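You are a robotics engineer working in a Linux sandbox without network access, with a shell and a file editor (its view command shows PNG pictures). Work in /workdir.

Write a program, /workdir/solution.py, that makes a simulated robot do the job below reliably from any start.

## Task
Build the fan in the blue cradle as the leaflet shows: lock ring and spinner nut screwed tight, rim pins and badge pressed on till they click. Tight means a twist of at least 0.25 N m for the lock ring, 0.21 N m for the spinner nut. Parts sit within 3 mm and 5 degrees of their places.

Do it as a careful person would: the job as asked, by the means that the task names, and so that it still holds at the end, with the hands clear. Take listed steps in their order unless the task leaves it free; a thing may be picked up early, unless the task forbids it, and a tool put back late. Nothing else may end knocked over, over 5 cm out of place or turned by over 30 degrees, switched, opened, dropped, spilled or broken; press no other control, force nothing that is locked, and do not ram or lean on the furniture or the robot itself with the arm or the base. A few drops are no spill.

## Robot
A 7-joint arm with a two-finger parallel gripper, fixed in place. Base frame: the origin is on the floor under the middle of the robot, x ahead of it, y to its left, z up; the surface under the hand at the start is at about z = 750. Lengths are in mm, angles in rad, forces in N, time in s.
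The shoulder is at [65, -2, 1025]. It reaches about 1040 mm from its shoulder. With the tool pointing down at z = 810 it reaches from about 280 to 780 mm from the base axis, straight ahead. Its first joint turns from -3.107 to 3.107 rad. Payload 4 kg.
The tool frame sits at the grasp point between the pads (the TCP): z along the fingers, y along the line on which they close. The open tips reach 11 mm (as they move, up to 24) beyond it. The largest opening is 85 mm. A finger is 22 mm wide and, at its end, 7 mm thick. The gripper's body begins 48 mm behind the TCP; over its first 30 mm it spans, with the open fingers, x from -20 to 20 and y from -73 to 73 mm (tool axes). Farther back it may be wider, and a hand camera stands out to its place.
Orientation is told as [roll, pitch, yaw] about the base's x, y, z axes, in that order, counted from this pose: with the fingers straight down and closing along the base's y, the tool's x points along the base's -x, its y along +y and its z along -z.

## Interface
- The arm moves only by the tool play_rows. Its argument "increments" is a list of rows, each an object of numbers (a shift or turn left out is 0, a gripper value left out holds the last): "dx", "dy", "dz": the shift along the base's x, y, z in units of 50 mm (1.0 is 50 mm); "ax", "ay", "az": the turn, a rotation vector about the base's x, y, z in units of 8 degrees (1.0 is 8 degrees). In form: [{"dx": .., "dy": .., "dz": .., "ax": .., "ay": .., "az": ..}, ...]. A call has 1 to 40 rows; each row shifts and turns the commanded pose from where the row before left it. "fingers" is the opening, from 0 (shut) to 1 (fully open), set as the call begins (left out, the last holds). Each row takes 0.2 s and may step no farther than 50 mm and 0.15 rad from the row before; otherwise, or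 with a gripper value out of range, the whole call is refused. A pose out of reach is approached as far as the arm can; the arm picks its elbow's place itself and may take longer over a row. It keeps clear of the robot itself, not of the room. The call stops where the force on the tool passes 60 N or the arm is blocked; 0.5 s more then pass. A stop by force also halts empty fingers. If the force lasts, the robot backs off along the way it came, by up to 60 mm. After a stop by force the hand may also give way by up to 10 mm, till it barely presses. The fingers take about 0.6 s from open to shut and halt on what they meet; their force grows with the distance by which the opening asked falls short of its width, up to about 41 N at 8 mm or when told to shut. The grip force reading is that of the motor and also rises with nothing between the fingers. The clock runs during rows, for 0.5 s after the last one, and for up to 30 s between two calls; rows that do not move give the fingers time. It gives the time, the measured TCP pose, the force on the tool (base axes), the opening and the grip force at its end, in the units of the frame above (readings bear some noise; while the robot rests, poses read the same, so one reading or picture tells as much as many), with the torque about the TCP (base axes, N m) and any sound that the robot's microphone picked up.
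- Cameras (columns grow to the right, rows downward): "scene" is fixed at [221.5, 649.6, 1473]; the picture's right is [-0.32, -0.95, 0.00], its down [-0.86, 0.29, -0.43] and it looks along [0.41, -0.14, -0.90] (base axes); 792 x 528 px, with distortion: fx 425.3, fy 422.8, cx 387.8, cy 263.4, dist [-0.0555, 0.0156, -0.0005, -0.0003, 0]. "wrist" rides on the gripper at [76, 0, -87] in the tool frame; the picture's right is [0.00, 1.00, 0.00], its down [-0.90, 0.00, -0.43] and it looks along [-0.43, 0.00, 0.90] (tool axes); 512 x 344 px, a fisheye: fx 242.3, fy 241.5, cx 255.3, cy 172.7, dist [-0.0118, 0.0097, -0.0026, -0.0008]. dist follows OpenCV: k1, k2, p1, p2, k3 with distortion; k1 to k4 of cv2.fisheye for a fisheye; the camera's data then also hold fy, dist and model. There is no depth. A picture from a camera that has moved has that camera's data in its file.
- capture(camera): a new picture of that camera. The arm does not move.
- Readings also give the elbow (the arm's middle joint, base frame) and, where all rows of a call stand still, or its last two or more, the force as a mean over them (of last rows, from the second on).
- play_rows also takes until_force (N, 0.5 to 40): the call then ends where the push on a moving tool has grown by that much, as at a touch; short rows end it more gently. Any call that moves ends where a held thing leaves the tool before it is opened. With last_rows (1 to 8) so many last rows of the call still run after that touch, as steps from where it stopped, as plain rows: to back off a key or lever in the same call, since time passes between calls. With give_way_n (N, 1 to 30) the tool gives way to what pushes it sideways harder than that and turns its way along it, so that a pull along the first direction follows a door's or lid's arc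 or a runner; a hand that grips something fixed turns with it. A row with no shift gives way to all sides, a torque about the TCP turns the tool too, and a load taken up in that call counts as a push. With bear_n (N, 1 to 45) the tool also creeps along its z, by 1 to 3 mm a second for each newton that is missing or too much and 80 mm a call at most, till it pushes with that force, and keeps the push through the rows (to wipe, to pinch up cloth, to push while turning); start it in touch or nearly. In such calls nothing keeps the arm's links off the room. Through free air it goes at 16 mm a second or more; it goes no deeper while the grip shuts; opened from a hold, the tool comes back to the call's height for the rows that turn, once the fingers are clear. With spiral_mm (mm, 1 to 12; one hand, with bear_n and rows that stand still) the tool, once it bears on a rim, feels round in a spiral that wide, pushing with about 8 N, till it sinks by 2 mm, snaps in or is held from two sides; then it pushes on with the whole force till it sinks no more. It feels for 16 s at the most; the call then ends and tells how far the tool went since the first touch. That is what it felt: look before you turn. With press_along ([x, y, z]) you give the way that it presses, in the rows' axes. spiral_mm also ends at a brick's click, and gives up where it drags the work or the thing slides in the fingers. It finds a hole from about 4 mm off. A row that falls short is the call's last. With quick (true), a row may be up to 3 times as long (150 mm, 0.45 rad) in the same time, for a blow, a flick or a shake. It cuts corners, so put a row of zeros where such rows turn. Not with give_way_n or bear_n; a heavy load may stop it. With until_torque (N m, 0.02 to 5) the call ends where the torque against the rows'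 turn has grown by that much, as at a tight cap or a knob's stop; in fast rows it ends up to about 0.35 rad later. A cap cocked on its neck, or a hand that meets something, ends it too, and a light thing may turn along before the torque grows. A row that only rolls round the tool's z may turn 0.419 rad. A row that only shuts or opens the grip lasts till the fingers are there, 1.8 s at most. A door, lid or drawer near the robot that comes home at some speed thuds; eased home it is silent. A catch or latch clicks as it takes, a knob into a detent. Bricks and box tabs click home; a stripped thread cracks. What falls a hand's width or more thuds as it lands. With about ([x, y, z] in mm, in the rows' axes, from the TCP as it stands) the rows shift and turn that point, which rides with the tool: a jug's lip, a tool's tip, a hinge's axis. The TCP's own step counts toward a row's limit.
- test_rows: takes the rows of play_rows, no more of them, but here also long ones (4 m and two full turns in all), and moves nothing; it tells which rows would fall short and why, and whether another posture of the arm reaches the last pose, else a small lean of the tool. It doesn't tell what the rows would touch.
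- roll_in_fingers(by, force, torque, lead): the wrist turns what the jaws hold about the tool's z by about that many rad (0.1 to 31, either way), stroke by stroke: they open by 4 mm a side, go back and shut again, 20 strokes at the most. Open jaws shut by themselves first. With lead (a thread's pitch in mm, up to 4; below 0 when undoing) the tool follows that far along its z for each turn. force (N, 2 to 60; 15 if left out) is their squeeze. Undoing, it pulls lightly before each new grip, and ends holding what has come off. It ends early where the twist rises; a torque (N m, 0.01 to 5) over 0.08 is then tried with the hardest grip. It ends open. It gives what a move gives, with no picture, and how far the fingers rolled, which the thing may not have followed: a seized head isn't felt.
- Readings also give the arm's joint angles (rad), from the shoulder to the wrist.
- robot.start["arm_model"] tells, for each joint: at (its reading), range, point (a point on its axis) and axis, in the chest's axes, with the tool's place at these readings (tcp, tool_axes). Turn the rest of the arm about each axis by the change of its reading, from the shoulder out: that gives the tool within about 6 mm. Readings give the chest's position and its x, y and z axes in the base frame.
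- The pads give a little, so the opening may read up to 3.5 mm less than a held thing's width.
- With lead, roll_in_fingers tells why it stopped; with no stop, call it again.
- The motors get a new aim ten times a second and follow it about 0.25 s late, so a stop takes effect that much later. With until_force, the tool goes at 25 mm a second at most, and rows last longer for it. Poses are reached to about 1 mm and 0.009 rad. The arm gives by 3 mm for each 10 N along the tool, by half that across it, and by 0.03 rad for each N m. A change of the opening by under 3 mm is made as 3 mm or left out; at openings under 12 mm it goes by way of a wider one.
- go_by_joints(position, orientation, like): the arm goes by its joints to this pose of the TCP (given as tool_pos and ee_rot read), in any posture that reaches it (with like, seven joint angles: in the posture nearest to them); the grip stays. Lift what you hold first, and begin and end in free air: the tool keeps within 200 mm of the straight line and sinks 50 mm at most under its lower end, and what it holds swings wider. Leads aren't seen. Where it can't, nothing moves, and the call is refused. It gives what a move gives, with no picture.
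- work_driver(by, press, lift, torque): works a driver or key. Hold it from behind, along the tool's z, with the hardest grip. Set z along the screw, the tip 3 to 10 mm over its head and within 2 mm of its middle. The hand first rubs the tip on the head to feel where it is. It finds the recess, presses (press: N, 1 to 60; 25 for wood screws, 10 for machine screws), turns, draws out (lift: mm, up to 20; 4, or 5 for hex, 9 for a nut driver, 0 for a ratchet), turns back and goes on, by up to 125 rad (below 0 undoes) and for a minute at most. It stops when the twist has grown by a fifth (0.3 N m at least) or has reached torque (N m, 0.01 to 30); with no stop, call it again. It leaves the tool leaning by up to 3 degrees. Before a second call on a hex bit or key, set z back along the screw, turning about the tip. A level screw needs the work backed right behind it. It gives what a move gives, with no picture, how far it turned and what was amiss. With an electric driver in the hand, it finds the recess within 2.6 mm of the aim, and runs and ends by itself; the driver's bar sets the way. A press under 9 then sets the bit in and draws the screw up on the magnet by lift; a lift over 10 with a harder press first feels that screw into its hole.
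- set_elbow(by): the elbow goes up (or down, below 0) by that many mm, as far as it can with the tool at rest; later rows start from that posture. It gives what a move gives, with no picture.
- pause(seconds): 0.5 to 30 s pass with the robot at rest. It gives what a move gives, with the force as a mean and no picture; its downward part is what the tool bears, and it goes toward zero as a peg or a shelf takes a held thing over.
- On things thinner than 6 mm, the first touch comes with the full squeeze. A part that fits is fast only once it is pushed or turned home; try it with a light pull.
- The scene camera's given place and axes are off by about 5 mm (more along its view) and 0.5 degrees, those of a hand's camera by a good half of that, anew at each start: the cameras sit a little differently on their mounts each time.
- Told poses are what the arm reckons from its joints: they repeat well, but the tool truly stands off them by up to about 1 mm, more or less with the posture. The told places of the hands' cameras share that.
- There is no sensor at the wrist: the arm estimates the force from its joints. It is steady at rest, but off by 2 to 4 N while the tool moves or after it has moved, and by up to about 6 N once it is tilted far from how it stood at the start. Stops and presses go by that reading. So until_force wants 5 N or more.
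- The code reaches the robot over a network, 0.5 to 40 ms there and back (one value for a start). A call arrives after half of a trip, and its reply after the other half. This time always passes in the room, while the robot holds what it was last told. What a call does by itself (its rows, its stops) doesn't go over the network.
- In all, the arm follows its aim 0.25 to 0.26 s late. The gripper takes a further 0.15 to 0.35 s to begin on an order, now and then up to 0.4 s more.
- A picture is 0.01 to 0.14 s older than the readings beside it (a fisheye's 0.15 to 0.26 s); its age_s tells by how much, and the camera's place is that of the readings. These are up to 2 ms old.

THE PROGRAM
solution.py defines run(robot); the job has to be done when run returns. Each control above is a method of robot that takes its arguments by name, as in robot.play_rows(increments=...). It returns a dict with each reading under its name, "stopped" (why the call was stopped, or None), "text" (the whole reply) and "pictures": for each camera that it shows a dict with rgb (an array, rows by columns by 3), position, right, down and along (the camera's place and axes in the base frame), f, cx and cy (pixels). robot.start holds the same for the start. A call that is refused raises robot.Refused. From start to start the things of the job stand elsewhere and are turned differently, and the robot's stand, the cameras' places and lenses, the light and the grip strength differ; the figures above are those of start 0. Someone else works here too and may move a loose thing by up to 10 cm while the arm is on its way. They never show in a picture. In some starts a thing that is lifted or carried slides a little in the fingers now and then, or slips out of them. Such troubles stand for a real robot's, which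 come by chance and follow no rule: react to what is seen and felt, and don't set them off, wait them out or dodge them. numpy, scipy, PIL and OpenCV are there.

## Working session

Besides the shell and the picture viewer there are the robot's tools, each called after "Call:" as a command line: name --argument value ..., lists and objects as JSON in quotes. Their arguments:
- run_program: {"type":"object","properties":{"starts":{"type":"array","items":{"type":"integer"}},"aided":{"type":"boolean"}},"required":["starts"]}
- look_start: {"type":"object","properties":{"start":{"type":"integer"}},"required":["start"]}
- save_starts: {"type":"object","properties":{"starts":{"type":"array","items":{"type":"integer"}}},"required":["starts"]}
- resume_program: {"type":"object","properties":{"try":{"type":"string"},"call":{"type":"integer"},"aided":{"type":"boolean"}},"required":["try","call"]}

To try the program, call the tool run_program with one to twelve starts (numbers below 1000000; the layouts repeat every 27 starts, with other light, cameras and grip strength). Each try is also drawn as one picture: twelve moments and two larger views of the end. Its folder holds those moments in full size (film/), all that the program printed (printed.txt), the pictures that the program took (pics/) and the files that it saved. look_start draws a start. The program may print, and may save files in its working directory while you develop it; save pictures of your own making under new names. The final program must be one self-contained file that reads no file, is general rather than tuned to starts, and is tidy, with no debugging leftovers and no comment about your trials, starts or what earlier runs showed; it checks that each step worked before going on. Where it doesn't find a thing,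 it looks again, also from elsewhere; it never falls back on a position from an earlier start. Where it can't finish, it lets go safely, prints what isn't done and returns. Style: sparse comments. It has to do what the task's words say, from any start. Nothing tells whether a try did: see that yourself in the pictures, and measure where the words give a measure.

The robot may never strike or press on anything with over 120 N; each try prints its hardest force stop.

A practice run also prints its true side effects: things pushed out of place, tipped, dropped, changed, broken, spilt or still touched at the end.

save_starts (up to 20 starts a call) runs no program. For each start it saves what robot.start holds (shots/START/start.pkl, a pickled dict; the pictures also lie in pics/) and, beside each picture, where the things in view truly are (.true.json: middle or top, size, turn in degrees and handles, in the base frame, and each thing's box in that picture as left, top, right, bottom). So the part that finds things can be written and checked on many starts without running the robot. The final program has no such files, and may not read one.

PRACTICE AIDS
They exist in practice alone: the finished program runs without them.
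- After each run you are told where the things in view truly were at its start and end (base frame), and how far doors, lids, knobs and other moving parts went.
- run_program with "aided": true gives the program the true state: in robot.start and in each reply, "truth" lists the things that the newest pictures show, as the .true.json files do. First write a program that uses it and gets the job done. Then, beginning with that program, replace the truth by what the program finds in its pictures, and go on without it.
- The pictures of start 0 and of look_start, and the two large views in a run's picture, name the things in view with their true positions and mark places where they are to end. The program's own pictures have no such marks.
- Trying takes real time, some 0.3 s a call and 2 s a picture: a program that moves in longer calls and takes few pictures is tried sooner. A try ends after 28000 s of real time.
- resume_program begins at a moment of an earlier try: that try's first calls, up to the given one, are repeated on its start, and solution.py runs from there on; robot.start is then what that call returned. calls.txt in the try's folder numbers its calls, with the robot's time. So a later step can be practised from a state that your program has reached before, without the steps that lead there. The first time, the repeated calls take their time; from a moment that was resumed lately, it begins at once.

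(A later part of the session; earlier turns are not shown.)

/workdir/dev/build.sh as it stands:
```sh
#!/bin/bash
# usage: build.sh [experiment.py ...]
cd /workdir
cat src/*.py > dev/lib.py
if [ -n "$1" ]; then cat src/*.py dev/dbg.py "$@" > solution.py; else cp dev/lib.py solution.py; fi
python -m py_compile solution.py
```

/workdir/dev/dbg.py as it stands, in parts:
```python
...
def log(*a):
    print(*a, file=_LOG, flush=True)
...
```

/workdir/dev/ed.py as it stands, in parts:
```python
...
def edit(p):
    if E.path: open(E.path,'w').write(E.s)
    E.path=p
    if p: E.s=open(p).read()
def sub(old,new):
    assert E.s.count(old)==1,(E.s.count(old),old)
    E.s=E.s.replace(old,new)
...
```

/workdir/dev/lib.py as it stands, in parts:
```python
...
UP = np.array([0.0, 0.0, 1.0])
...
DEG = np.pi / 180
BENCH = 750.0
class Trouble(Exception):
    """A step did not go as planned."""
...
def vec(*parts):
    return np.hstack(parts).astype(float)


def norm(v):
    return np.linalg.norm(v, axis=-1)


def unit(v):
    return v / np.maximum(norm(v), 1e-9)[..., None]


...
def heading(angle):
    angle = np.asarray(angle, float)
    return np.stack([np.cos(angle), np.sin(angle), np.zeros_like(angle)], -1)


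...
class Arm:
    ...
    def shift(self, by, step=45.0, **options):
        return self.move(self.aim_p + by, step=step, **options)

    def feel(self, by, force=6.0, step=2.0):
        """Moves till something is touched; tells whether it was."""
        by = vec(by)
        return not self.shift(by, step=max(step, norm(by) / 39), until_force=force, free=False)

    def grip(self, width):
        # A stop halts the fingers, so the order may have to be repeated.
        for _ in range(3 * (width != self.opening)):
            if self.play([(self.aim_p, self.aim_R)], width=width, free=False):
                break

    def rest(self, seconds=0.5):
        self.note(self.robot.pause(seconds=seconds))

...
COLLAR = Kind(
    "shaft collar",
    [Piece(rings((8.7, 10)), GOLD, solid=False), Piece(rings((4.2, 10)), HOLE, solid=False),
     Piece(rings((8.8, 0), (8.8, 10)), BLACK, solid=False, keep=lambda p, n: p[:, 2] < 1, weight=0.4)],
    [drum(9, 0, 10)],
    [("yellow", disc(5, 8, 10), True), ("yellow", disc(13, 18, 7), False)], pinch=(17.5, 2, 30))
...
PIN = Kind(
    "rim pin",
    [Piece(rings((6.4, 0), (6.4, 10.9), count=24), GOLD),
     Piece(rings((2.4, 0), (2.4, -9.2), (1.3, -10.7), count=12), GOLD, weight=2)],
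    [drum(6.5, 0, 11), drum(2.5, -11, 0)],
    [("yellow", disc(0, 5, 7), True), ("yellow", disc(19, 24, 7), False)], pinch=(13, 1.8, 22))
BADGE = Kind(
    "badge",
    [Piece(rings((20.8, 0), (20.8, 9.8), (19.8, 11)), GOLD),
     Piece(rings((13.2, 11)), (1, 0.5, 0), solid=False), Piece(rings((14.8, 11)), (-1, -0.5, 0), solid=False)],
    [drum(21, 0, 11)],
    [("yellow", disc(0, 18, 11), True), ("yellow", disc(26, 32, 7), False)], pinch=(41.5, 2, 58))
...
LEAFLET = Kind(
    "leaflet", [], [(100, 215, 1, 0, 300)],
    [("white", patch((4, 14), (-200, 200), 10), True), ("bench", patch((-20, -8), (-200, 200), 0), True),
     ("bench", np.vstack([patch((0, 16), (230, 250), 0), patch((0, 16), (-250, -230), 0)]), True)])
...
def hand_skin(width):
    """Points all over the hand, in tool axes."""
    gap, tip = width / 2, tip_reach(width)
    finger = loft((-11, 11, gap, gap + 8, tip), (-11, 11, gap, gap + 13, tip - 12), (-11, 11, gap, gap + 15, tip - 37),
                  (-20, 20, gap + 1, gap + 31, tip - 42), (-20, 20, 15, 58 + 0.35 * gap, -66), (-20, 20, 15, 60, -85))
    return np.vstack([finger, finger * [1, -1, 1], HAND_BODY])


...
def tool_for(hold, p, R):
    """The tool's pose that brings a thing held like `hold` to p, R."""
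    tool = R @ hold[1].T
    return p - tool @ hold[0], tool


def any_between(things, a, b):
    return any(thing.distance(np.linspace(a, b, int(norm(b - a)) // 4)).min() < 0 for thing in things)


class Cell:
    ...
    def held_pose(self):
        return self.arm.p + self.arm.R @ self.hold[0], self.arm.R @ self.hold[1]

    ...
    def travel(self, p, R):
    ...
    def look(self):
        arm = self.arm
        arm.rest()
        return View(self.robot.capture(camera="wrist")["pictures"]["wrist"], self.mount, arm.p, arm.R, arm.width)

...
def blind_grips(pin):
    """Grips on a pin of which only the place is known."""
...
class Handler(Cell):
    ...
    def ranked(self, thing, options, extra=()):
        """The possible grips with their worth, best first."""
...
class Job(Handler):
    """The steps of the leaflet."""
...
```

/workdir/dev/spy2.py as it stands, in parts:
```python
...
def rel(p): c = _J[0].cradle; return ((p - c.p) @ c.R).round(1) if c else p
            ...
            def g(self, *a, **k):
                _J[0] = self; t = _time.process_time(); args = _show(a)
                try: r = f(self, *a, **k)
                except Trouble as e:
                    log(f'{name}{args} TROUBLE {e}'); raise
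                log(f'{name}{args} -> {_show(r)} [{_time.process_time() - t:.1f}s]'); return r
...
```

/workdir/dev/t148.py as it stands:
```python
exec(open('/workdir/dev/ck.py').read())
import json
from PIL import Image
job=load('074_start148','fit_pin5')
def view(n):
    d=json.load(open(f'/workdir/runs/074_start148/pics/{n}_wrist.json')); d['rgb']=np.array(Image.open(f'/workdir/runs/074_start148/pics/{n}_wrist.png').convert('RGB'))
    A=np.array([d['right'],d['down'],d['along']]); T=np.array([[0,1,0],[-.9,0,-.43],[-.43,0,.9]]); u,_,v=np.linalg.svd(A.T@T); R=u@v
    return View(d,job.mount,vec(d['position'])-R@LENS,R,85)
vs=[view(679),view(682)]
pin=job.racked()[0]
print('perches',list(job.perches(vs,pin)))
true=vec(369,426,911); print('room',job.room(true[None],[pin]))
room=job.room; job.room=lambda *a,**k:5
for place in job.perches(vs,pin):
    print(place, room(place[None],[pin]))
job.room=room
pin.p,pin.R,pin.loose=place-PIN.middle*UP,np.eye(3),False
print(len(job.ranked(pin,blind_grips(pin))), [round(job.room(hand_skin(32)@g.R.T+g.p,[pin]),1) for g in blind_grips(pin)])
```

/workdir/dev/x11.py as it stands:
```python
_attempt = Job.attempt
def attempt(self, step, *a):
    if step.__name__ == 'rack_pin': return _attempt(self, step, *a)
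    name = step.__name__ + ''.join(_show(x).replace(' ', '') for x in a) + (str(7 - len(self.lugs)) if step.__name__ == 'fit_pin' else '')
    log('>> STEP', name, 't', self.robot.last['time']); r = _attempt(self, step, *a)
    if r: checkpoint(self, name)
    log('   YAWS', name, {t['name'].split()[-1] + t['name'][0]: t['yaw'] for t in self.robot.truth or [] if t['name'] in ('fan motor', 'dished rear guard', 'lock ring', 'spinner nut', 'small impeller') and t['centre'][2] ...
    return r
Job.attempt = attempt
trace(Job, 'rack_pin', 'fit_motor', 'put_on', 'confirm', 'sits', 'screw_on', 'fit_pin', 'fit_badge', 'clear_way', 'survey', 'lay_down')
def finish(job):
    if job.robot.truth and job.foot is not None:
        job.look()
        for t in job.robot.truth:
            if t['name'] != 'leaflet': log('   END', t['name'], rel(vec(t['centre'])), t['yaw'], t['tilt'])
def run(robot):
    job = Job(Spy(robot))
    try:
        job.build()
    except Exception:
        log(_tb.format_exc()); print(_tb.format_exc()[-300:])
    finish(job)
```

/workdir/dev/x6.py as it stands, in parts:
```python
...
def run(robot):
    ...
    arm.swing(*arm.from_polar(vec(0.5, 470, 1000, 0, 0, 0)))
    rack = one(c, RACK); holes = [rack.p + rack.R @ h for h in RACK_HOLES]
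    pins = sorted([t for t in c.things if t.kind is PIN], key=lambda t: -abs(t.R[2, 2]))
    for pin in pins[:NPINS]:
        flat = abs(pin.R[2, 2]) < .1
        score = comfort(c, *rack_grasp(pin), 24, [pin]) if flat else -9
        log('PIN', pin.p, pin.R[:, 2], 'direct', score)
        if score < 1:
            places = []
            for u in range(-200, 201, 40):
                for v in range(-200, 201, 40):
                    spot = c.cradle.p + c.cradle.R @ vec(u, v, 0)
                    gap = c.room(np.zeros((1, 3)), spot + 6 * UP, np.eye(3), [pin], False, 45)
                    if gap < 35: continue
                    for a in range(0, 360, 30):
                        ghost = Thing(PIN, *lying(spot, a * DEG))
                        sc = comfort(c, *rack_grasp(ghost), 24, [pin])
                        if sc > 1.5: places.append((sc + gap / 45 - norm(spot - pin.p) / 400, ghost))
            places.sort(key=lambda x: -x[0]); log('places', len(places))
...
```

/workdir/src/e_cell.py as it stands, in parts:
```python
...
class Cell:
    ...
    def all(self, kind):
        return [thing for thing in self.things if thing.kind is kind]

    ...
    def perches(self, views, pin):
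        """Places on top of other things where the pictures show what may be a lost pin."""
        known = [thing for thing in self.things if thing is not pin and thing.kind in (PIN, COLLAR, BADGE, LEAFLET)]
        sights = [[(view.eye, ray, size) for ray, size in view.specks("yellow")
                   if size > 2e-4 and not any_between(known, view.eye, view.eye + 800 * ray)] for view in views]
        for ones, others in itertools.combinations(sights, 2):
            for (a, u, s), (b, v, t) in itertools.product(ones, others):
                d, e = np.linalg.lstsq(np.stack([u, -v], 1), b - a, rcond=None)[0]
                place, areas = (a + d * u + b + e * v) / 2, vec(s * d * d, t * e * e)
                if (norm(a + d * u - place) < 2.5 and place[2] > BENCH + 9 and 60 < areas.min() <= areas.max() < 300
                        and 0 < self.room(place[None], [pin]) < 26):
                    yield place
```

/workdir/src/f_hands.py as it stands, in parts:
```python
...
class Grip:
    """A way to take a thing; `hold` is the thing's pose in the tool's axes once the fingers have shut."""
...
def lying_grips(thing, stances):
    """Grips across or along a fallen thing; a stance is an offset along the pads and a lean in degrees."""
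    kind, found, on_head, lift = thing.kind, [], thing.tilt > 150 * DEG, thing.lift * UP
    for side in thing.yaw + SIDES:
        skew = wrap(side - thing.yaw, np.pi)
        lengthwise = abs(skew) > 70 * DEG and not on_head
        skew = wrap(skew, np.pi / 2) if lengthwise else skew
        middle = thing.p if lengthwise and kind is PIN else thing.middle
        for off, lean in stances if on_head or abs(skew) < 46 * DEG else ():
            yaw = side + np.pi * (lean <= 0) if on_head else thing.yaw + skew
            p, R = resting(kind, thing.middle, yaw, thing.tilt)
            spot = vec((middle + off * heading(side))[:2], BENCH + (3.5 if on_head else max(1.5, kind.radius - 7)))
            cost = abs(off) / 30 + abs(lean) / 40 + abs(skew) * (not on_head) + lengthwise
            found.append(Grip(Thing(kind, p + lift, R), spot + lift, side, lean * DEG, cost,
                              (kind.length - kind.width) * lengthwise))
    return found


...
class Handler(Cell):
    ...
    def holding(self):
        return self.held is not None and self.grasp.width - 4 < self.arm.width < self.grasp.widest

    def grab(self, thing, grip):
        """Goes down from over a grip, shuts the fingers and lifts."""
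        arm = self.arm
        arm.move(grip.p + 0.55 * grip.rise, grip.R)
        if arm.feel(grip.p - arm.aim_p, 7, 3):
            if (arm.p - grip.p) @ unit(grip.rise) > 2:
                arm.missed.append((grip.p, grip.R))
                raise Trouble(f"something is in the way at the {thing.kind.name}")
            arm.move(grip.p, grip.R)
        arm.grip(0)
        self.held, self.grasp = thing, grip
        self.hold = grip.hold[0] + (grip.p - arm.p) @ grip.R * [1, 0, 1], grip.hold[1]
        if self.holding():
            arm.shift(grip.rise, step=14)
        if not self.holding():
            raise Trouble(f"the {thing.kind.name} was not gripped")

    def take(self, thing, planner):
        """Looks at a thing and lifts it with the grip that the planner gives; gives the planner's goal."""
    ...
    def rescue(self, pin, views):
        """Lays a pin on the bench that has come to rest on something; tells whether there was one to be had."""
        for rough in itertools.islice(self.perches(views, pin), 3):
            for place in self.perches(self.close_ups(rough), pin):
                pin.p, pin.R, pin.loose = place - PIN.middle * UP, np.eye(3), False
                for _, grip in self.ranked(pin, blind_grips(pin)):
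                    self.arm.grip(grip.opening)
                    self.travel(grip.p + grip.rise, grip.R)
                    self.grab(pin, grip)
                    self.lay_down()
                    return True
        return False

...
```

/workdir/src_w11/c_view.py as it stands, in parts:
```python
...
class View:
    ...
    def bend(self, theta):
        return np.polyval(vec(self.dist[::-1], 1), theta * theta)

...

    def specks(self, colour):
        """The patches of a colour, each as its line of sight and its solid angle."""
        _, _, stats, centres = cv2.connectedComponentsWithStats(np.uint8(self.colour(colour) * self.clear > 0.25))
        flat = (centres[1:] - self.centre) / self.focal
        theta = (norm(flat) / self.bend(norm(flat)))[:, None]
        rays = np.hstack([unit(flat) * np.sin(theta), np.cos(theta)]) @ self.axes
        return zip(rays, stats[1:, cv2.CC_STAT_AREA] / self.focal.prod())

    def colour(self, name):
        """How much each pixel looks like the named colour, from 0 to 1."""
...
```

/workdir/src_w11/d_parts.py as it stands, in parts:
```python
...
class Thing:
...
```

```bash
cd /workdir && sed -i '/^room=job.room/,$d' dev/t148.py && cat >> dev/t148.py <<'E'
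for v in vs+[view(685),view(688),view(691)]:
    for ray,size in v.specks('yellow'):
        d=norm(true-v.eye)
        if norm(ray*d+v.eye-true)<20:
            known=[t for t in job.things if t is not pin and t.kind in (PIN,COLLAR,BADGE,LEAFLET)]
            print((ray*d+v.eye-true).round(1),'area',round(size*d*d),'blocked',[t.kind.name for t in known if any_between([t],v.eye,v.eye+800*ray)])
    print()
E
python dev/t148.py; sed -n 142,160p src/c_view.py
```

```text
perches []
room 6.837289880555765
[0.6 0.4 0.1] area 711 blocked []
[14.3 -4.5  3.3] area 13 blocked []
[  9.3 -14.7   2.8] area 0 blocked []
[-5.9 16.5 -0.2] area 4 blocked []

[17.4 -5.7 -6.9] area 20 blocked []

[ 1.  -1.5  2.6] area 299 blocked []

[ 2.9 -3.7 -0.1] area 457 blocked []
[ 1.3 -1.2  0. ] area 291 blocked []
[15.9 -5.2  1.9] area 8 blocked []
[  1.2 -15.2  -1.2] area 1 blocked []

[-0.2 -0.9 -0.9] area 289 blocked []

    def colour(self, name):
        """How much each pixel looks like the named colour, from 0 to 1."""
        if self.colours is None:
            r, g, b = np.moveaxis(cv2.GaussianBlur(self.rgb, (0, 0), 0.6), -1, 0)
            green, blue, warm = (g - r) / (g + r + 8), (b - g) / (b + g + 8), (r - b) / (r + b + 8)
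            plain = ramp(green, 0.26, 0.14) * ramp(warm, 0.3, 0.18) * ramp(blue, 0.14, 0.08)
            self.colours = dict(
                bench=ramp(green, 0.16, 0.3) * ramp(blue, 0.11, 0.05) * ramp(warm, 0, -0.15) * ramp(g, 25, 45),
                blue=ramp(blue, 0.07, 0.13) * ramp(b, 35, 55) * ramp(warm, -0.12, -0.22),
                yellow=ramp(warm, 0.12, 0.35) * ramp(green, -0.25, -0.2) * ramp(r, 35, 60),
                orange=ramp(warm, 0.15, 0.35) * ramp(green, -0.15, -0.2),
                white=plain * ramp(r, 105, 140),
                dark=np.maximum(plain * ramp(r, 140, 110), ramp(g, 55, 35) * ramp(blue, 0.3, 0.2)))
        return self.colours[name]


# ---------------------------------------------------------------- fitting shapes to pictures

class Piece:
```

```bash
cd /workdir && PYTHONPATH=dev python - <<'E'
from ed import *
edit('src/c_view.py')
sub('''    def specks(self, colour):
        """The patches of a colour, each as its line of sight and its solid angle."""
        _, _, stats, centres = cv2.connectedComponentsWithStats(np.uint8(self.colour(colour) * self.clear > 0.25))
        flat = (centres[1:] - self.centre) / self.focal
        theta = (norm(flat) / self.bend(norm(flat)))[:, None]
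        rays = np.hstack([unit(flat) * np.sin(theta), np.cos(theta)]) @ self.axes
        return zip(rays, stats[1:, cv2.CC_STAT_AREA] / self.focal.prod())
''','''    def specks(self):
        """The yellow patches, with and without their orange fringes, each as a line of sight and a solid angle."""
        yellow = self.colour("yellow") * self.clear > 0.25
        pure = ndimage.binary_opening(yellow & (self.colour("orange") < 0.25), np.ones((3, 3)))
        for mask in pure, yellow:
            _, _, stats, centres = cv2.connectedComponentsWithStats(np.uint8(mask))
            flat = (centres[1:] - self.centre) / self.focal
            theta = (norm(flat) / self.bend(norm(flat)))[:, None]
            rays = np.hstack([unit(flat) * np.sin(theta), np.cos(theta)]) @ self.axes
            yield from zip(rays, stats[1:, cv2.CC_STAT_AREA] / self.focal.prod())
''')
edit('src/e_cell.py')
sub('view.specks("yellow")','view.specks()')
edit(None)
E
sed -i "s/specks('yellow')/specks()/" dev/t148.py; cat >> dev/t148.py <<'E'
print('wide',list(job.perches([view(685),view(688),view(691)],pin)))
place=next(job.perches(vs,pin))
pin.p,pin.R,pin.loose=place-PIN.middle*UP,np.eye(3),False
print(len(job.ranked(pin,blind_grips(pin))), [round(job.room(hand_skin(32)@g.R.T+g.p,[pin]),1) for g in blind_grips(pin)])
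E
python dev/t148.py | cut -c1-400; cat dev/x17.py; cat /tmp/e1.py; grep -n "def pinch" -A8 src/*.py
```

```text
perches [array([370.7 , 423.25, 912.46])]
room 6.837289880555765
[ 2.  -2.7  0.4] area 193 blocked []
[0.6 0.4 0.1] area 711 blocked []
[14.3 -4.5  3.3] area 13 blocked []
[  9.3 -14.7   2.8] area 0 blocked []
[-5.9 16.5 -0.2] area 4 blocked []

[ 0.8 -1.9 -1. ] area 231 blocked []
[17.4 -5.7 -6.9] area 20 blocked []

[ 1.  -1.5  2.6] area 299 blocked []
[ 1.  -1.5  2.6] area 299 blocked []

[ 1.7 -1.8  0. ] area 192 blocked []
[ 2.9 -3.7 -0.1] area 457 blocked []
[ 1.3 -1.2  0. ] area 291 blocked []
[15.9 -5.2  1.9] area 8 blocked []
[  1.2 -15.2  -1.2] area 1 blocked []

[-0.2 -0.9 -0.9] area 289 blocked []
[-0.2 -0.9 -0.9] area 289 blocked []

wide [array([370.5 , 424.03, 913.1 ]), array([369.99, 424.51, 913.58]), array([370.5 , 424.03, 913.1 ]), array([369.99, 424.51, 913.58]), array([370.36, 423.87, 911.46]), array([370.36, 423.87, 911.46]), array([369.97, 424.47, 910.99]), array([369.97, 424.47, 910.99])]
19 [np.float64(-2.2), np.float64(3.8), np.float64(-8.0), np.float64(3.6), np.float64(6.2), np.float64(-2.4), np.float64(6.2), np.float64(6.2), np.float64(2.4), np.float64(6.2), np.float64(6.2), np.float64(4.6), np.float64(5.3), np.float64(6.2), np.float64(-0.7), np.float64(0.4), np.float64(6.2), np.float64(-5.6), np.float64(-6.1), np.float64(-0.7), np.float64(-8.2), np.float64(-7.9), np.float64(-6
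def run(robot):
    import glob
    folder = [f.split('/')[3] for f in glob.glob('/workdir/runs/*/ck_%s.pkl' % FROM) if abs(_pk.load(open(f, 'rb'))[3] - robot.start['time']) < 0.06]; folder = max(folder)
    job = restore(robot, folder, FROM); arm = job.arm; arm.note(robot.start); arm.resync(); job.tight_lugs = set()
    try: experiment(job)
    except Exception: log(_tb.format_exc()); print(_tb.format_exc())
    finish(job)
FROM='screw_onspinnernut'
def experiment(job):
    job.attempt(job.fit_front_guard)
    job.attempt(job.fit_pin)
src/d_parts.py:267:def pinch(spot, side, lean, width):
src/d_parts.py-268-    """The tool's pose with the pads' lowest edge at `spot`, shut on something that wide."""
src/d_parts.py-269-    R = attitude(side, lean)
src/d_parts.py-270-    edge = vec(-np.clip(lean / 0.06, -9, 9), 0, tip_reach(width))
src/d_parts.py-271-    return spot - R @ edge + UP * (11 - abs(edge[0])) * abs(np.sin(lean)), R
```

```bash
cd /workdir && PYTHONPATH=dev python - <<'E'
from ed import *
edit('src/e_cell.py')
sub('''        for ones, others in itertools.combinations(sights, 2):
''','''        places = []
        for ones, others in itertools.combinations(sights, 2):
''')
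sub('''                        and 0 < self.room(place[None], [pin]) < 26):
                    yield place
''','''                        and 0 < self.room(place[None], [pin]) < 26 and all(norm(place - p) > 8 for p in places)):
                    places.append(place)
        return places[:3]
''')
edit('src/f_hands.py')
sub('for rough in itertools.islice(self.perches(views, pin), 3):','for rough in self.perches(views, pin):')
edit(None)
E
cat > /tmp/e1.py <<'E'
FROM='fit_pin5'
def experiment(job):
    for _ in range(4):
        if job.attempt(job.fit_pin): break
    job.attempt(job.fit_badge)
E
dev/build.sh dev/spy2.py dev/x11.py dev/x17.py /tmp/e1.py; cat dev/x20.py
```

```text
# test harness: lets carried things fall at random moments
_rng = [None]; _due = [None]; DROP = {PIN: 0.08}; _dropped = {}
_grab = Job.grab
def grab(self, thing, grip):
    _grab(self, thing, grip)
    if _rng[0] is None: _rng[0] = np.random.default_rng(int(abs(self.cradle.p[0] * 1000)))
    go = _rng[0].random() < DROP.get(thing.kind, 0.6) and _dropped.get(thing.kind, 0) < 2
    _due[0] = self.arm.reply['time'] + _rng[0].uniform(0.8, 4.0) if go else None
Job.grab = grab
_travel = Job.travel
def travel(self, p, R):
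    arm = self.arm
    if self.held and _due[0]:
        poses = self.route(p, R); n = int(np.clip((_due[0] - arm.reply['time']) / 0.2, 0, len(poses))); _due[0] = None
        if n: arm.play(poses[:n])
        log('   DROP', _show(Thing(self.held.kind, *self.held_pose())), n, len(poses)); _dropped[self.held.kind] = _dropped.get(self.held.kind, 0) + 1
        k = self.held.kind; q = self.held_pose()[0]
        arm.play((poses[n:] + poses[-1:] * 3)[:3], width=min(85, arm.width + 25), free=False); arm.rest(1.0)
        if k is not REAR_GUARD or 1: arm.feel(25 * UP, 10, 5)
        arm.grip(0); self.look()
        for t in self.robot.truth or []:
            if TRUE.get(t['name']) is k and (k is not PIN or t['tilt'] > 5): log('   LANDED', t['name'], rel(vec(t['centre'])), t['yaw'], 'tilt', t['tilt'])
        raise Trouble('dropped on purpose')
    return _travel(self, p, R)
Job.travel = travel
_tumbles = Job.tumbles; _nt = [0]
def tumbles(self, views, thing):
    _nt[0] += 1; seen = {}; root = _flat([self, thing], seen)
    raw = [dict(v.__dict__, rgb=v.rgb.astype(np.float16), colours=None) for v in views]
    dump(f'tumble{_nt[0]}', (root, seen, raw, _lies.get(thing.kind)))
    r = _tumbles(self, views, thing); log('tumbles', _show(r), [rel(t.p + t.R[:, 2] * t.kind.height / 2) for t in r]); return r
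Job.tumbles = tumbles
_look = Job.look; _lies = {}
def look(self):
    v = _look(self)
    for t in self.robot.truth or []: _lies[TRUE.get(t['name'])] = t
    return v
Job.look = look
_seek = Job.seek
def seek(self, thing):
    try: return _seek(self, thing)
    finally:
        for t in _lies.values():
            if TRUE.get(t['name']) is thing.kind and thing.kind is not PIN: log('   LIES', t['name'], rel(vec(t['centre'])), t['yaw'], 'tilt', t['tilt'])
Job.seek = seek
```

Call:
resume_program --try "074_start148" --call 606 --aided true

```text
start 148: the program ran to its end; ended at 1474 s after 168 calls; force stops 0; side effects: none; picture: runs/075_start148/film.png
truly, at the start (base frame, mm): fan motor middle [437.0, 491.0, 813.0], turned -50.0 degrees; dished rear guard middle [61.0, 546.0, 772.0], turned -48.0 degrees; shaft collar middle [643.0, 219.0, 755.0], turned -8.0 degrees; small impeller middle [336.0, 683.0, 761.0], turned -35.0 degrees; small front guard middle [534.0, 111.0, 782.0], turned -44.0 degrees; lock ring middle [561.0, 335.0, 757.0], turned 72.0 degrees; spinner nut middle [619.0, 290.0, 761.0], turned 77.0 degrees; centre badge middle [-39.0, 715.0, 755.0], turned 69.0 degrees; rim pin middle [509.0, 375.0, 756.0], turned 6.0 degrees; rim pin middle [274.0, 340.0, 756.0], turned 153.0 degrees; rim pin middle [252.0, 501.0, 756.0], turned -50.0 degrees; rim pin middle [168.0, 388.0, 756.0], turned 14.0 degrees; rim pin middle [479.0, 404.0, 756.0], turned -114.0 degrees; rim pin middle [456.0, 296.0, 756.0], turned -46.0 degrees
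truly, at the end (base frame, mm): fan motor middle [338.0, 396.0, 823.0], turned -45.0 degrees; dished rear guard middle [339.0, 396.0, 842.0], turned -108.0 degrees; small impeller middle [334.0, 390.0, 861.0], turned -91.0 degrees; small front guard middle [339.0, 396.0, 892.0], turned 12.0 degrees; lock ring middle [338.0, 396.0, 831.0], turned 37.0 degrees; spinner nut middle [338.0, 396.0, 883.0], turned 36.0 degrees; centre badge middle [339.0, 396.0, 924.0], turned 69.0 degrees; rim pin middle [262.0, 480.0, 864.0], turned -30.0 degrees; rim pin middle [373.0, 505.0, 864.0], turned 70.0 degrees; rim pin middle [304.0, 288.0, 864.0], turned -81.0 degrees; rim pin middle [415.0, 312.0, 864.0], turned -152.0 degrees; rim pin middle [450.0, 421.0, 864.0], turned -105.0 degrees; rim pin middle [227.0, 372.0, 864.0], turned 14.0 degrees; leaflet middle [681.0, 524.0, 883.0], turned -41.0 degrees
Setback: a move with the rim pin broke off (stopped in row 24: the held thing left the tool).
Setback: the rim pin was not gripped.
```

```bash
cd /workdir; f=runs/075_start148/log.txt; s=$(grep -n "left the tool" $f | head -1 | cut -d: -f1); sed -n "$((s)),\$p" $f | grep -v -E "^plan|YAWS|PRESS|^press|^  fit|^lower|set_|END" | cut -c1-135 | head -64
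```

```text
  #616 play32  t1253.8 p[383.6, 400.9, 983.1] f[1.8, 0.7, 0.4] m[-0.03, 0.11, -0.01] q[1.0, 0.5, 0.1] w0.0 g33.0 heard: thud | stopped 
fit_pin() TROUBLE a move with the rim pin broke off (stopped in row 24: the held thing left the tool)
  #618 play1 {'fingers': 0.16} t1256.0 p[383.7, 400.8, 983.1] f[1.87, 1.04, 0.17] m[-0.11, 0.11, 0.01] q[1.0, 0.5, 0.1] w14.0 g0.1 
  #619 play1 {'fingers': 0.26} t1257.1 p[383.7, 400.8, 983.1] f[1.87, 1.04, 0.15] m[-0.12, 0.1, 0.02] q[1.0, 0.5, 0.1] w22.0 g0.1 
  #620 play1  t1257.8 p[383.7, 400.8, 983.1] f[1.86, 1.04, 0.12] m[-0.11, 0.1, 0.02] q[1.0, 0.5, 0.1] w22.0 g0.2 
  #621 play5 {'until_force': 12} t1259.4 p[383.6, 400.7, 1003.0] f[1.8, 1.3, -0.4] m[-0.08, 0.21, 0.02] q[1.0, 0.5, 0.1] w22.0 g0.0 
  #622 play1 {'fingers': 1.0} t1260.9 p[383.7, 400.8, 1003.1] f[1.68, 1.27, -0.47] m[-0.06, 0.17, 0.02] q[1.0, 0.5, 0.1] w85.2 g0.0 
  #623 play9  t1263.2 p[288.3, 411.3, 960.5] f[-0.5, 0.4, 0.1] m[-0.09, -0.04, -0.05] q[1.4, 0.4, 0.3] w85.2 g0.0 
  #626 play15  t1268.0 p[417.3, 333.2, 950.5] f[-0.5, 0.2, 0.0] m[-0.15, -0.09, 0.17] q[0.4, 0.4, -0.1] w85.2 g0.1 
search(rim pin 1 rim pin@[ 28.4 -29.7 207.6]y-102t0) -> (rim pin@[167.2 -79.9   6.5]y-68t90) [0.3s]
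seek(rim pin@[ 28.4 -29.7 207.6]y-102t0) -> None [0.4s]
recover() -> None [0.4s]
>> STEP fit_pin6 t 1269.0
  #629 play1 {'fingers': 0.26} t1271.1 p[417.4, 333.3, 950.8] f[-0.62, 0.24, -0.01] m[-0.18, -0.11, 0.18] q[0.4, 0.4, -0.1] w22.4 g0.2 
  #630 play10  t1274.5 p[513.7, 464.6, 817.3] f[0.1, 1.0, -0.5] m[-0.06, -0.06, -0.08] q[0.8, 1.0, -0.0] w22.4 g0.2 
  seen rim pin@[166.3 -80.4   6.5]y-67t90 q0.93 moved [-0.4  -0.97]
  #633 play8  t1278.8 p[514.5, 461.4, 817.2] f[0.7, 1.6, -0.3] m[-0.23, 0.03, 0.13] q[0.6, 1.1, -0.3] w22.4 g0.0 
  seen rim pin@[166.3 -80.4   6.5]y-66t90 q0.83 moved [-0.03 -0.06]
  #636 play1  t1281.1 p[514.1, 462.0, 800.1] f[0.5, 0.5, -0.6] m[-0.04, -0.02, 0.11] q[0.6, 1.1, -0.3] w22.4 g0.0 
  #637 play8 {'until_force': 7} t1283.2 p[513.6, 461.4, 777.4] f[-0.1, 0.5, -0.5] m[0.03, -0.1, 0.12] q[0.6, 1.1, -0.3] w22.4 g0.1 
  #638 play1 {'fingers': 0.0} t1284.3 p[513.6, 461.4, 777.4] f[-0.13, 0.56, -0.51] m[0.02, -0.1, 0.13] q[0.6, 1.1, -0.3] w16.0 g40.8 
rack_pin(rim pin@[167.2 -79.9   6.5]y-68t90) TROUBLE the rim pin was not gripped
  #640 play1 {'fingers': 0.2} t1286.6 p[513.6, 461.4, 777.4] f[-0.15, 0.57, -0.49] m[0.01, -0.11, 0.13] q[0.6, 1.1, -0.3] w17.2 g0.1 
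  #641 play1 {'fingers': 0.26} t1287.7 p[513.6, 461.4, 777.4] f[-0.15, 0.59, -0.51] m[0.03, -0.1, 0.12] q[0.6, 1.1, -0.3] w22.0 g0.0 
  #642 play1  t1288.4 p[513.6, 461.4, 777.4] f[-0.12, 0.57, -0.52] m[0.02, -0.1, 0.12] q[0.6, 1.1, -0.3] w22.0 g0.0 
  #643 play5 {'until_force': 12} t1290.0 p[514.1, 461.6, 797.6] f[-0.5, 1.4, -1.1] m[-0.06, -0.28, 0.08] q[0.6, 1.1, -0.3] w22.0 g0.1 
  #644 play1 {'fingers': 1.0} t1291.5 p[514.0, 461.6, 797.3] f[-0.53, 1.46, -1.07] m[-0.09, -0.27, 0.1] q[0.6, 1.1, -0.3] w85.2 g0.0 
  #645 play28  t1298.0 p[449.1, 488.4, 950.4] f[0.8, 0.5, 0.0] m[-0.09, 0.17, 0.07] q[1.4, 0.7, 0.5] w85.2 g0.1 
  #649 play14  t1303.5 p[545.7, 393.2, 950.8] f[-0.7, 0.5, -0.2] m[-0.17, -0.14, 0.12] q[0.3, 0.7, -0.4] w85.2 g0.2 
search(rim pin 1 rim pin@[168.7 -80.7   6.5]y-36t90) -> (rim pin@[167.4 -80.7   6.5]y-67t90) [0.3s]
seek(rim pin@[168.7 -80.7   6.5]y-36t90) -> None [0.5s]
recover() -> None [0.5s]
  #653 play1 {'fingers': 0.26} t1308.2 p[546.5, 392.8, 950.2] f[-0.53, 0.62, -0.35] m[-0.15, -0.08, 0.05] q[0.4, 0.6, -0.1] w22.0 g0.1 
  #654 play11  t1311.1 p[513.5, 463.2, 815.5] f[0.3, 1.1, -0.9] m[-0.12, 0.05, 0.01] q[0.8, 1.0, -0.1] w22.0 g0.1 
  seen rim pin@[167.3 -81.    6.5]y-67t90 q0.93 moved [ 0.03 -0.31]
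  #657 play1  t1313.2 p[513.5, 463.3, 797.4] f[0.1, 0.7, 0.2] m[-0.06, -0.03, 0.01] q[0.8, 1.0, -0.1] w22.0 g0.1 
  #658 play8 {'until_force': 7} t1315.5 p[513.4, 463.5, 775.9] f[0.1, 0.8, -0.6] m[-0.05, 0.0, 0.07] q[0.8, 1.1, -0.1] w22.0 g0.1 
  #659 play1 {'fingers': 0.0} t1316.8 p[513.5, 463.5, 776.0] f[0.18, 0.71, -0.82] m[-0.03, 0.01, 0.07] q[0.8, 1.1, -0.1] w12.4 g40.3 
  #660 play3  t1318.0 p[512.9, 462.9, 816.2] f[1.7, 1.8, -0.1] m[-0.21, 0.05, -0.07] q[0.8, 1.0, -0.1] w12.4 g41.0 
  #661 play26  t1323.9 p[528.1, 449.1, 795.8] f[0.8, 1.7, -0.3] m[-0.25, -0.02, -0.12] q[1.0, 1.1, 0.6] w12.4 g40.7 
  #663 play18 {'until_force': 5} t1329.4 p[528.0, 449.9, 775.9] f[2.0, 2.0, 2.1] m[-0.45, 0.17, -0.05] q[0.9, 1.1, 0.3] w12.4 g40.7 sto
  #664 play1 {'fingers': 0.16} t1330.6 p[528.0, 449.9, 775.9] f[2.06, 2.03, 1.61] m[-0.44, 0.15, -0.04] q[0.9, 1.1, 0.3] w14.4 g0.1 
  #665 play1 {'fingers': 0.26} t1331.7 p[528.1, 449.9, 776.0] f[2.09, 2.0, 1.51] m[-0.44, 0.15, -0.05] q[0.9, 1.1, 0.3] w22.4 g0.0 
  #666 play3  t1332.9 p[527.9, 448.6, 815.6] f[0.0, 0.5, -1.2] m[0.01, -0.12, 0.07] q[0.9, 1.0, 0.3] w22.4 g0.0 
put_down([172.  -89.9   6.5]) -> None [0.1s]
  #667 play34  t1340.3 p[534.1, 433.4, 812.6] f[-1.8, 1.5, -1.0] m[-0.16, -0.14, 0.17] q[-0.1, 1.5, -1.1] w22.4 g0.0 
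  seen rim pin@[172.5 -89.7   6.5]y-246t90 q1.00 moved [-0.06  0.47]
  #671 play1  t1345.5 p[535.5, 432.8, 793.2] f[-0.2, 0.6, 0.0] m[-0.15, -0.03, 0.3] q[0.3, 1.3, -0.0] w22.4 g0.0 
  #672 play8 {'until_force': 7} t1347.7 p[536.1, 432.1, 771.8] f[-0.6, 0.3, -0.1] m[-0.11, -0.16, 0.26] q[0.3, 1.3, 0.0] w22.4 g0.1 
  #673 play1 {'fingers': 0.0} t1348.8 p[536.1, 432.1, 771.8] f[-0.78, 0.31, -0.2] m[-0.12, -0.18, 0.25] q[0.3, 1.3, 0.0] w12.8 g40.9 
  #674 play3  t1349.9 p[535.7, 432.5, 811.8] f[-0.5, 1.9, -0.3] m[-0.27, -0.05, 0.33] q[0.3, 1.2, -0.0] w12.8 g40.4 
   check_hold rim pin -> True changed 0.4 
   HOLD rim pin truth-believed (tool) [-0.8 -0.2  0.1] tilt 90 vs 91 
  #677 play25  t1357.0 p[153.4, 349.8, 818.2] f[0.4, 1.0, -1.2] m[-0.1, 0.03, -0.09] q[1.6, 0.7, 0.2] w12.8 g40.5 
  #680 play1  t1358.8 p[152.1, 349.5, 804.9] f[1.6, 1.1, -1.1] m[-0.18, 0.21, -0.18] q[1.6, 0.7, 0.2] w12.8 g40.6 
  #681 play14 {'until_force': 5} t1362.1 p[151.9, 350.4, 792.6] f[1.3, 0.9, -0.3] m[-0.14, 0.22, -0.11] q[1.6, 0.8, 0.2] w12.8 g41.1 st
   GAP 1.0 0.6 -0.3
  #682 play1 {'fingers': 0.16} t1363.3 p[151.9, 350.4, 792.6] f[1.37, 0.9, -0.47] m[-0.12, 0.24, -0.11] q[1.6, 0.8, 0.2] w14.4 g0.0 
  #683 play1 {'fingers': 0.26} t1364.4 p[151.9, 350.4, 792.6] f[1.4, 0.94, -0.55] m[-0.1, 0.23, -0.1] q[1.6, 0.8, 0.2] w22.4 g0.1 
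  #684 play3  t1365.6 p[152.0, 349.4, 832.9] f[2.3, 1.0, -1.1] m[-0.08, 0.32, -0.15] q[1.6, 0.7, 0.2] w22.4 g0.0 
rack_pin(rim pin@[167.4 -80.7   6.5]y-67t90) -> None [1.5s]
  #687 play7  t1369.9 p[158.7, 340.7, 832.2] f[0.5, 1.5, -0.8] m[-0.08, 0.02, 0.04] q[1.3, 0.4, 0.1] w22.4 g0.1 
  #690 play1  t1372.8 p[158.5, 340.8, 813.2] f[0.3, 1.0, -0.5] m[-0.15, -0.14, -0.08] q[1.3, 0.5, 0.1] w22.4 g0.2 
  #691 play8 {'until_force': 7} t1374.9 p[158.5, 341.4, 792.4] f[0.0, 1.0, -1.0] m[-0.21, -0.07, 0.07] q[1.3, 0.5, 0.0] w22.4 g0.0 
```

```bash
cd /workdir && cat > dev/x23.py <<'E'
# harness: each pin is let fall once onto the front guard
FROM='fit_front_guard'
_todo=[]
_find_hole=Job.find_hole
def find_hole(self, lug, hole):
    if _todo:
        r,a,h=_todo.pop(); arm=self.arm; R=self.held_pose()[1]
        self.travel(*tool_for(self.hold, vec(self.foot[:2],BENCH+205)+r*heading(a*DEG), R))
        arm.feel((h-205)*UP,6,3)
        arm.grip(26); arm.rest(1.5); arm.shift(30*UP); arm.grip(0); self.look()
        for t in self.robot.truth or []:
            if t['name']=='rim pin' and (t['tilt']>5 or t['centre'][2]>870): log('   LANDED', rel(vec(t['centre'])), t['yaw'], 'tilt', t['tilt']); print('landed',rel(vec(t['centre'])),t['tilt'])
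        raise Trouble('dropped on purpose')
    return _find_hole(self, lug, hole)
Job.find_hole=find_hole
def experiment(job):
    for d in DROPS:
        _todo[:]=[d]
        for _ in range(4):
            if job.attempt(job.fit_pin): break
    print('lugs left',job.lugs)
E
echo "DROPS=[(42,45,182),(50,170,180),(60,-60,178),(38,100,190),(72,0,176),(45,-120,200)]" > /tmp/e1.py; dev/build.sh dev/spy2.py dev/x11.py dev/x17.py dev/x23.py /tmp/e1.py
```

```text
(no output)
```

Call:
resume_program --try "074_start148" --call 464 --aided true

```text
start 148: the program ran to its end; ended at 3105 s after 1248 calls; force stops 0; side effects: none; picture: runs/076_start148/film.png
truly, at the start (base frame, mm): fan motor middle [437.0, 491.0, 813.0], turned -50.0 degrees; dished rear guard middle [61.0, 546.0, 772.0], turned -48.0 degrees; shaft collar middle [643.0, 219.0, 755.0], turned -8.0 degrees; small impeller middle [336.0, 683.0, 761.0], turned -35.0 degrees; small front guard middle [534.0, 111.0, 782.0], turned -44.0 degrees; lock ring middle [561.0, 335.0, 757.0], turned 72.0 degrees; spinner nut middle [619.0, 290.0, 761.0], turned 77.0 degrees; centre badge middle [-39.0, 715.0, 755.0], turned 69.0 degrees; rim pin middle [509.0, 375.0, 756.0], turned 6.0 degrees; rim pin middle [274.0, 340.0, 756.0], turned 153.0 degrees; rim pin middle [252.0, 501.0, 756.0], turned -50.0 degrees; rim pin middle [168.0, 388.0, 756.0], turned 14.0 degrees; rim pin middle [479.0, 404.0, 756.0], turned -114.0 degrees; rim pin middle [456.0, 296.0, 756.0], turned -46.0 degrees
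truly, at the end (base frame, mm): fan motor middle [339.0, 397.0, 823.0], turned -45.0 degrees; dished rear guard middle [339.0, 397.0, 842.0], turned -108.0 degrees; small impeller middle [335.0, 391.0, 861.0], turned -91.0 degrees; small front guard middle [340.0, 396.0, 892.0], turned 12.0 degrees; lock ring middle [339.0, 397.0, 831.0], turned 37.0 degrees; spinner nut middle [339.0, 397.0, 883.0], turned 37.0 degrees; centre badge middle [-39.0, 715.0, 755.0], turned 69.0 degrees; rim pin middle [263.0, 481.0, 864.0], turned -31.0 degrees; rim pin middle [416.0, 313.0, 864.0], turned -105.0 degrees; rim pin middle [228.0, 373.0, 864.0], turned 178.0 degrees; rim pin middle [374.0, 506.0, 864.0], turned -165.0 degrees; rim pin middle [255.0, 474.0, 756.0], turned 146.0 degrees; leaflet middle [681.0, 524.0, 883.0], turned -41.0 degrees
landed [ 56.5   1.6 160. ] 94
Setback: dropped on purpose.
landed [144.1 -90.4   7. ] 90
landed [ -4.9 115.5   7. ] 90
Setback: dropped on purpose.
Setback: the rim pin was not gripped.
landed [144.1 -90.4   7. ] 90
landed [-152.2 -168.7   11. ] 180
landed [ -36.2 -151.8   11. ] 180
landed [ -4.9 115.5   7. ] 90
Setback: dropped on purpose.
Setback: the rim pin was not gripped.
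Setback: the rim pin was not gripped.
Setback: the rim pin was not gripped.
landed [118.8  80.7   7. ] 90
landed [ -4.9 115.5   6. ] 90
Setback: dropped on purpose.
Setback: the rim pin was not gripped.
Setback: no clear way.
Setback: the rim pin was not gripped.
Setback: a move with the rim pin broke off (stopped in row 6: the held thing left the tool).
Setback: the rim pin was not gripped.
landed [113.8   2.2   7. ] 90
landed [ -3.5 116.9   6. ] 90
Setback: dropped on purpose.
Setback: the rim pin was not gripped.
Setback: the rim pin was not gripped.
Setback: the rim pin was not gripped.
Setback: the rim pin was not gripped.
Setback: the rim pin was not gripped.
Setback: the rim pin was not gripped.
Setback: no pin is at hand.
Setback: the rim pin was not gripped.
Setback: the rim pin was not gripped.
Setback: the rim pin was not gripped.
Setback: no pin is at hand.
Setback: the rim pin was not gripped.
Setback: the rim pin was not gripped.
Setback: the rim pin was not gripped.
Setback: no pin is at hand.
Setback: the rim pin was not gripped.
Setback: the rim pin was not gripped.
Setback: the rim pin was not gripped.
Setback: no pin is at hand.
lugs left [5]
```

```bash
cd /workdir; cat > dev/grabs.py <<'E'
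import sys,re
L=open(f'/workdir/runs/{sys.argv[1]}/log.txt').read().split('\n')
plan=seen=''
for i,l in enumerate(L):
    if l.startswith(('plan_move','plan(')) and not '-> None' in l: plan=('M ' if l.startswith('plan_move') else 'P ')+re.sub(r'\s+',' ',l.split('->')[-1])[2:36]
    if l.startswith('  seen'): seen=re.sub(r'\s+',' ',l)[13:52]
    if l.startswith(('rescue','   LANDED')) and 'False' not in l: print(l[:90])
    if "{'fingers': 0.0}" in l and 'until_force' in L[i-1]+L[i-2]:
        w=re.findall(r' w([\d.]+)',l+L[i+1]); bad='TROUBLE' in L[i+1]+L[i+2]
        if seen: print(l.split()[0],seen,'|',plan,'| w',w,'BAD'*bad,'touch'*('stopped' in L[i-1]+L[i-2])); seen=''
E
python dev/grabs.py 076_start148 | head -56
```

```text
   LANDED [ 56.5   1.6 160. ] 156.0 tilt 94
rescue(rim pin@[ 42.    0.7 211.4]y88t0 ()) -> True [0.4s]
   LANDED [144.1 -90.4   7. ] 61.0 tilt 90
   LANDED [ -4.9 115.5   7. ] 137.0 tilt 90
rescue(rim pin@[-171.2  -17.5   56.1]y45t0 ()) -> True [0.3s]
   LANDED [144.1 -90.4   7. ] 61.0 tilt 90
   LANDED [-152.2 -168.7   11. ] 111.0 tilt 180
   LANDED [ -36.2 -151.8   11. ] -135.0 tilt 180
   LANDED [ -4.9 115.5   7. ] 137.0 tilt 90
#672 @[ -35.6 -151.7 11. ]y-231t180 q0.91 mo | M grip(side -51 lean 15 cost 0.4) ([ | w ['12.8', '12.8']  
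#686 @[ 25.5 -237.1 6.5]y-264t90 q0.95 moved | P grip(side 96 lean 64 cost 0.0) ([- | w ['12.4', '12.4']  
#717 @[-152. -169.8 11. ]y-128t180 q0.81 mov | M grip(side 37 lean 0 cost 0.0) ([ - | w ['12.4', '12.4']  
#732 @[ -62.8 -325.5 6.5]y-97t90 q0.90 moved | P grip(side -97 lean 64 cost 0.0) ([ | w ['12.4', '12.4']  
#757 @[144.5 -90.5 6.5]y-209t90 q0.99 moved  | M grip(side 151 lean 30 cost 0.8) ([ | w ['12.8', '12.8']  
#770 @[146.1 -89.2 6.5]y-239t90 q0.97 moved  | P grip(side 121 lean 64 cost 0.0) ([ | w ['12.4', '12.4']  
#789 @[ -3.9 115.3 6.5]y47t90 q0.81 moved [  | M grip(side 2 lean 45 cost 2.2) ([ - | w ['16.0'] BAD 
#817 @[ -3.8 116.2 6.5]y47t90 q0.82 moved [  | M grip(side 2 lean 45 cost 2.2) ([ - | w ['16.0'] BAD 
#844 @[ -4.1 115.8 6.5]y49t90 q0.82 moved [  | M grip(side 4 lean 45 cost 2.2) ([ - | w ['16.0'] BAD 
   LANDED [118.8  80.7   7. ] -172.0 tilt 90
   LANDED [ -4.9 115.5   6. ] 138.0 tilt 90
#984 @[ -3.7 116.1 6.5]y48t90 q0.82 moved [  | M grip(side 3 lean 45 cost 2.2) ([ - | w ['16.0'] BAD 
#1012 @[ -3.4 116.8 6.5]y48t90 q0.81 moved [- | M grip(side 3 lean 45 cost 2.2) ([ - | w ['16.0'] BAD 
#1044 @[119.5 80.9 6.5]y-262t90 q0.95 moved [ | M grip(side -37 lean 60 cost 2.3) ([ | w ['12.8', '12.8']  
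#1059 @[-28.2 253.7 6.5]y5t90 q0.89 moved [-3 | P grip(side 5 lean 64 cost 0.0) ([-1 | w ['12.8', '12.8']  
#1090 @[ -2.8 117. 6.5]y48t90 q0.83 moved [0. | M grip(side 3 lean 45 cost 2.2) ([ 2 | w ['16.0'] BAD 
#1118 @[-35.7 237.3 6.5]y-143t90 q0.99 moved  | M grip(side 37 lean 0 cost 0.0) ([-2 | w ['12.8', '12.8']  
#1130 @[-28.7 224.7 6.5]y-23t90 q0.89 moved [ | P grip(side -23 lean 64 cost 0.0) ([ | w ['12.8', '12.8']  
   LANDED [113.8   2.2   7. ] 41.0 tilt 90
   LANDED [ -3.5 116.9   6. ] 138.0 tilt 90
#1240 @[113.9 1.9 6.5]y-230t90 q1.00 moved [- | M grip(side 145 lean 60 cost 2.1) ([ | w ['13.6', '13.6']  
#1252 @[173.2 -39.5 6.5]y-240t90 q0.97 moved  | P grip(side 120 lean 64 cost 0.0) ([ | w ['12.4', '12.4']  
#1275 @[ -2.4 117. 6.5]y48t90 q0.85 moved [0. | M grip(side 3 lean 45 cost 2.2) ([ - | w ['16.0'] BAD 
#1302 @[ -2.9 116.7 6.5]y49t90 q0.86 moved [0 | M grip(side 4 lean 45 cost 2.2) ([ - | w ['16.0'] BAD 
#1329 @[ -2.8 116.7 6.5]y49t90 q0.81 moved [- | M grip(side 4 lean 45 cost 2.2) ([ - | w ['16.0'] BAD 
#1384 @[ -3.1 116.7 6.5]y49t90 q0.82 moved [  | M grip(side 4 lean 45 cost 2.2) ([ - | w ['16.0'] BAD 
#1411 @[ -3.1 116.8 6.5]y50t90 q0.83 moved [  | M grip(side 5 lean 45 cost 2.2) ([ - | w ['16.0'] BAD 
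#1439 @[ -2.6 117. 6.5]y50t90 q0.83 moved [ 0 | M grip(side 5 lean 45 cost 2.2) ([ - | w ['16.0'] BAD 
#1468 @[ -2.8 116.5 6.5]y51t90 q0.82 moved [  | M grip(side 6 lean 45 cost 2.2) ([ - | w ['16.0'] BAD 
#1495 @[ -2.9 116.5 6.5]y51t90 q0.83 moved [  | M grip(side 6 lean 45 cost 2.2) ([ - | w ['16.0'] BAD 
#1522 @[ -3.1 116.8 6.5]y51t90 q0.85 moved [- | M grip(side 6 lean 45 cost 2.2) ([ - | w ['16.0'] BAD 
#1551 @[ -2.8 116.8 6.5]y52t90 q0.83 moved [  | M grip(side 7 lean 45 cost 2.2) ([ - | w ['16.0'] BAD 
#1578 @[ -3.3 116.6 6.5]y52t90 q0.82 moved [  | M grip(side 7 lean 45 cost 2.2) ([ - | w ['16.0'] BAD 
#1605 @[ -3.4 116.4 6.5]y53t90 q0.87 moved [- | M grip(side 8 lean 45 cost 2.2) ([ - | w ['16.0'] BAD 
#1633 @[ -3.6 116.1 6.5]y54t90 q0.92 moved [- | M grip(side 9 lean 45 cost 2.2) ([ - | w ['16.0'] BAD 
#1660 @[ -3.8 115.7 6.5]y55t90 q0.88 moved [0 | M grip(side 10 lean 45 cost 2.2) ([  | w ['16.0'] BAD 
#1688 @[ -4.2 115. 6.5]y55t90 q0.81 moved [ 0 | M grip(side 10 lean 45 cost 2.2) ([  | w ['16.0'] BAD 
```

```bash
cd /workdir && PYTHONPATH=dev python - <<'E'
from ed import *
edit('src/f_hands.py')
sub('''            found.append(Grip(Thing(kind, p + lift, R), spot + lift, side, lean * DEG, cost,
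                              (kind.length - kind.width) * lengthwise))
''','''            grip = Grip(Thing(kind, p + lift, R), spot + lift, side, lean * DEG, cost,
                        (kind.length - kind.width) * lengthwise)
            if abs(skew) > 20 * DEG and not on_head:
                # Taken askew, the thing may stay across its corners instead of lining up.
                grip.widest = grip.opening - 4
            found.append(grip)
''')
sub('''            arm.shift(grip.rise, step=14)
        if not self.holding():
''','''            arm.shift(grip.rise, step=14)
        elif arm.width > 3:
            arm.missed.append((grip.p, grip.R))
        if not self.holding():
''')
edit(None)
E
grep -n -o -E "pinch=\([^)]*\)|, \([0-9.]+, [0-9.]+, [0-9.]+\)\)$" src/d_parts.py; dev/build.sh dev/spy2.py dev/x11.py dev/x17.py dev/x23.py /tmp/e1.py; grep -n -B6 "no clear way" runs/076_start148/log.txt | cut -c1-170 | head -12
```

```text
27:pinch=(0, 0, 0)
46:, (27.5, 65, 50))
55:, (6, 30, 26))
61:pinch=(49, 2.5, 66)
67:pinch=(17.5, 2, 30)
78:, (41.5, 12.5, 50))
81:pinch=(29.5, 5, 44)
91:, (43.5, 46, 64))
97:pinch=(13, 1.8, 22)
103:pinch=(41.5, 2, 58)
597-search(rim pin 1 rim pin@[ -4.7 112.5   6.5]y3t90) -> (rim pin@[ -3.2 116.6   6.5]y49t90) [0.3s]
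598-seek(rim pin@[ -4.7 112.5   6.5]y3t90) -> None [0.5s]
599-recover() -> None [0.5s]
600-plan(rim pin@[121.4  81.    6.5]y-264t90 (grip(side 96 lean 64 cost 0.0))) -> None [0.0s]
601-plan_move(rim pin@[121.4  81.    6.5]y-264t90 ()) -> (grip(side -39 lean 45 cost 2.2) ([ 24.3 226.5   6.5])) [0.5s]
602-  #1005 play1 {'fingers': 0.26} t1906.8 p[303.4, 451.9, 945.8] f[-1.07, 0.42, -0.77] m[-0.14, -0.19, 0.06] q[0.4, 0.5, -0.4] w21.6 g0.0 
603:rack_pin(rim pin@[121.4  81.    6.5]y-264t90) TROUBLE no clear way
```

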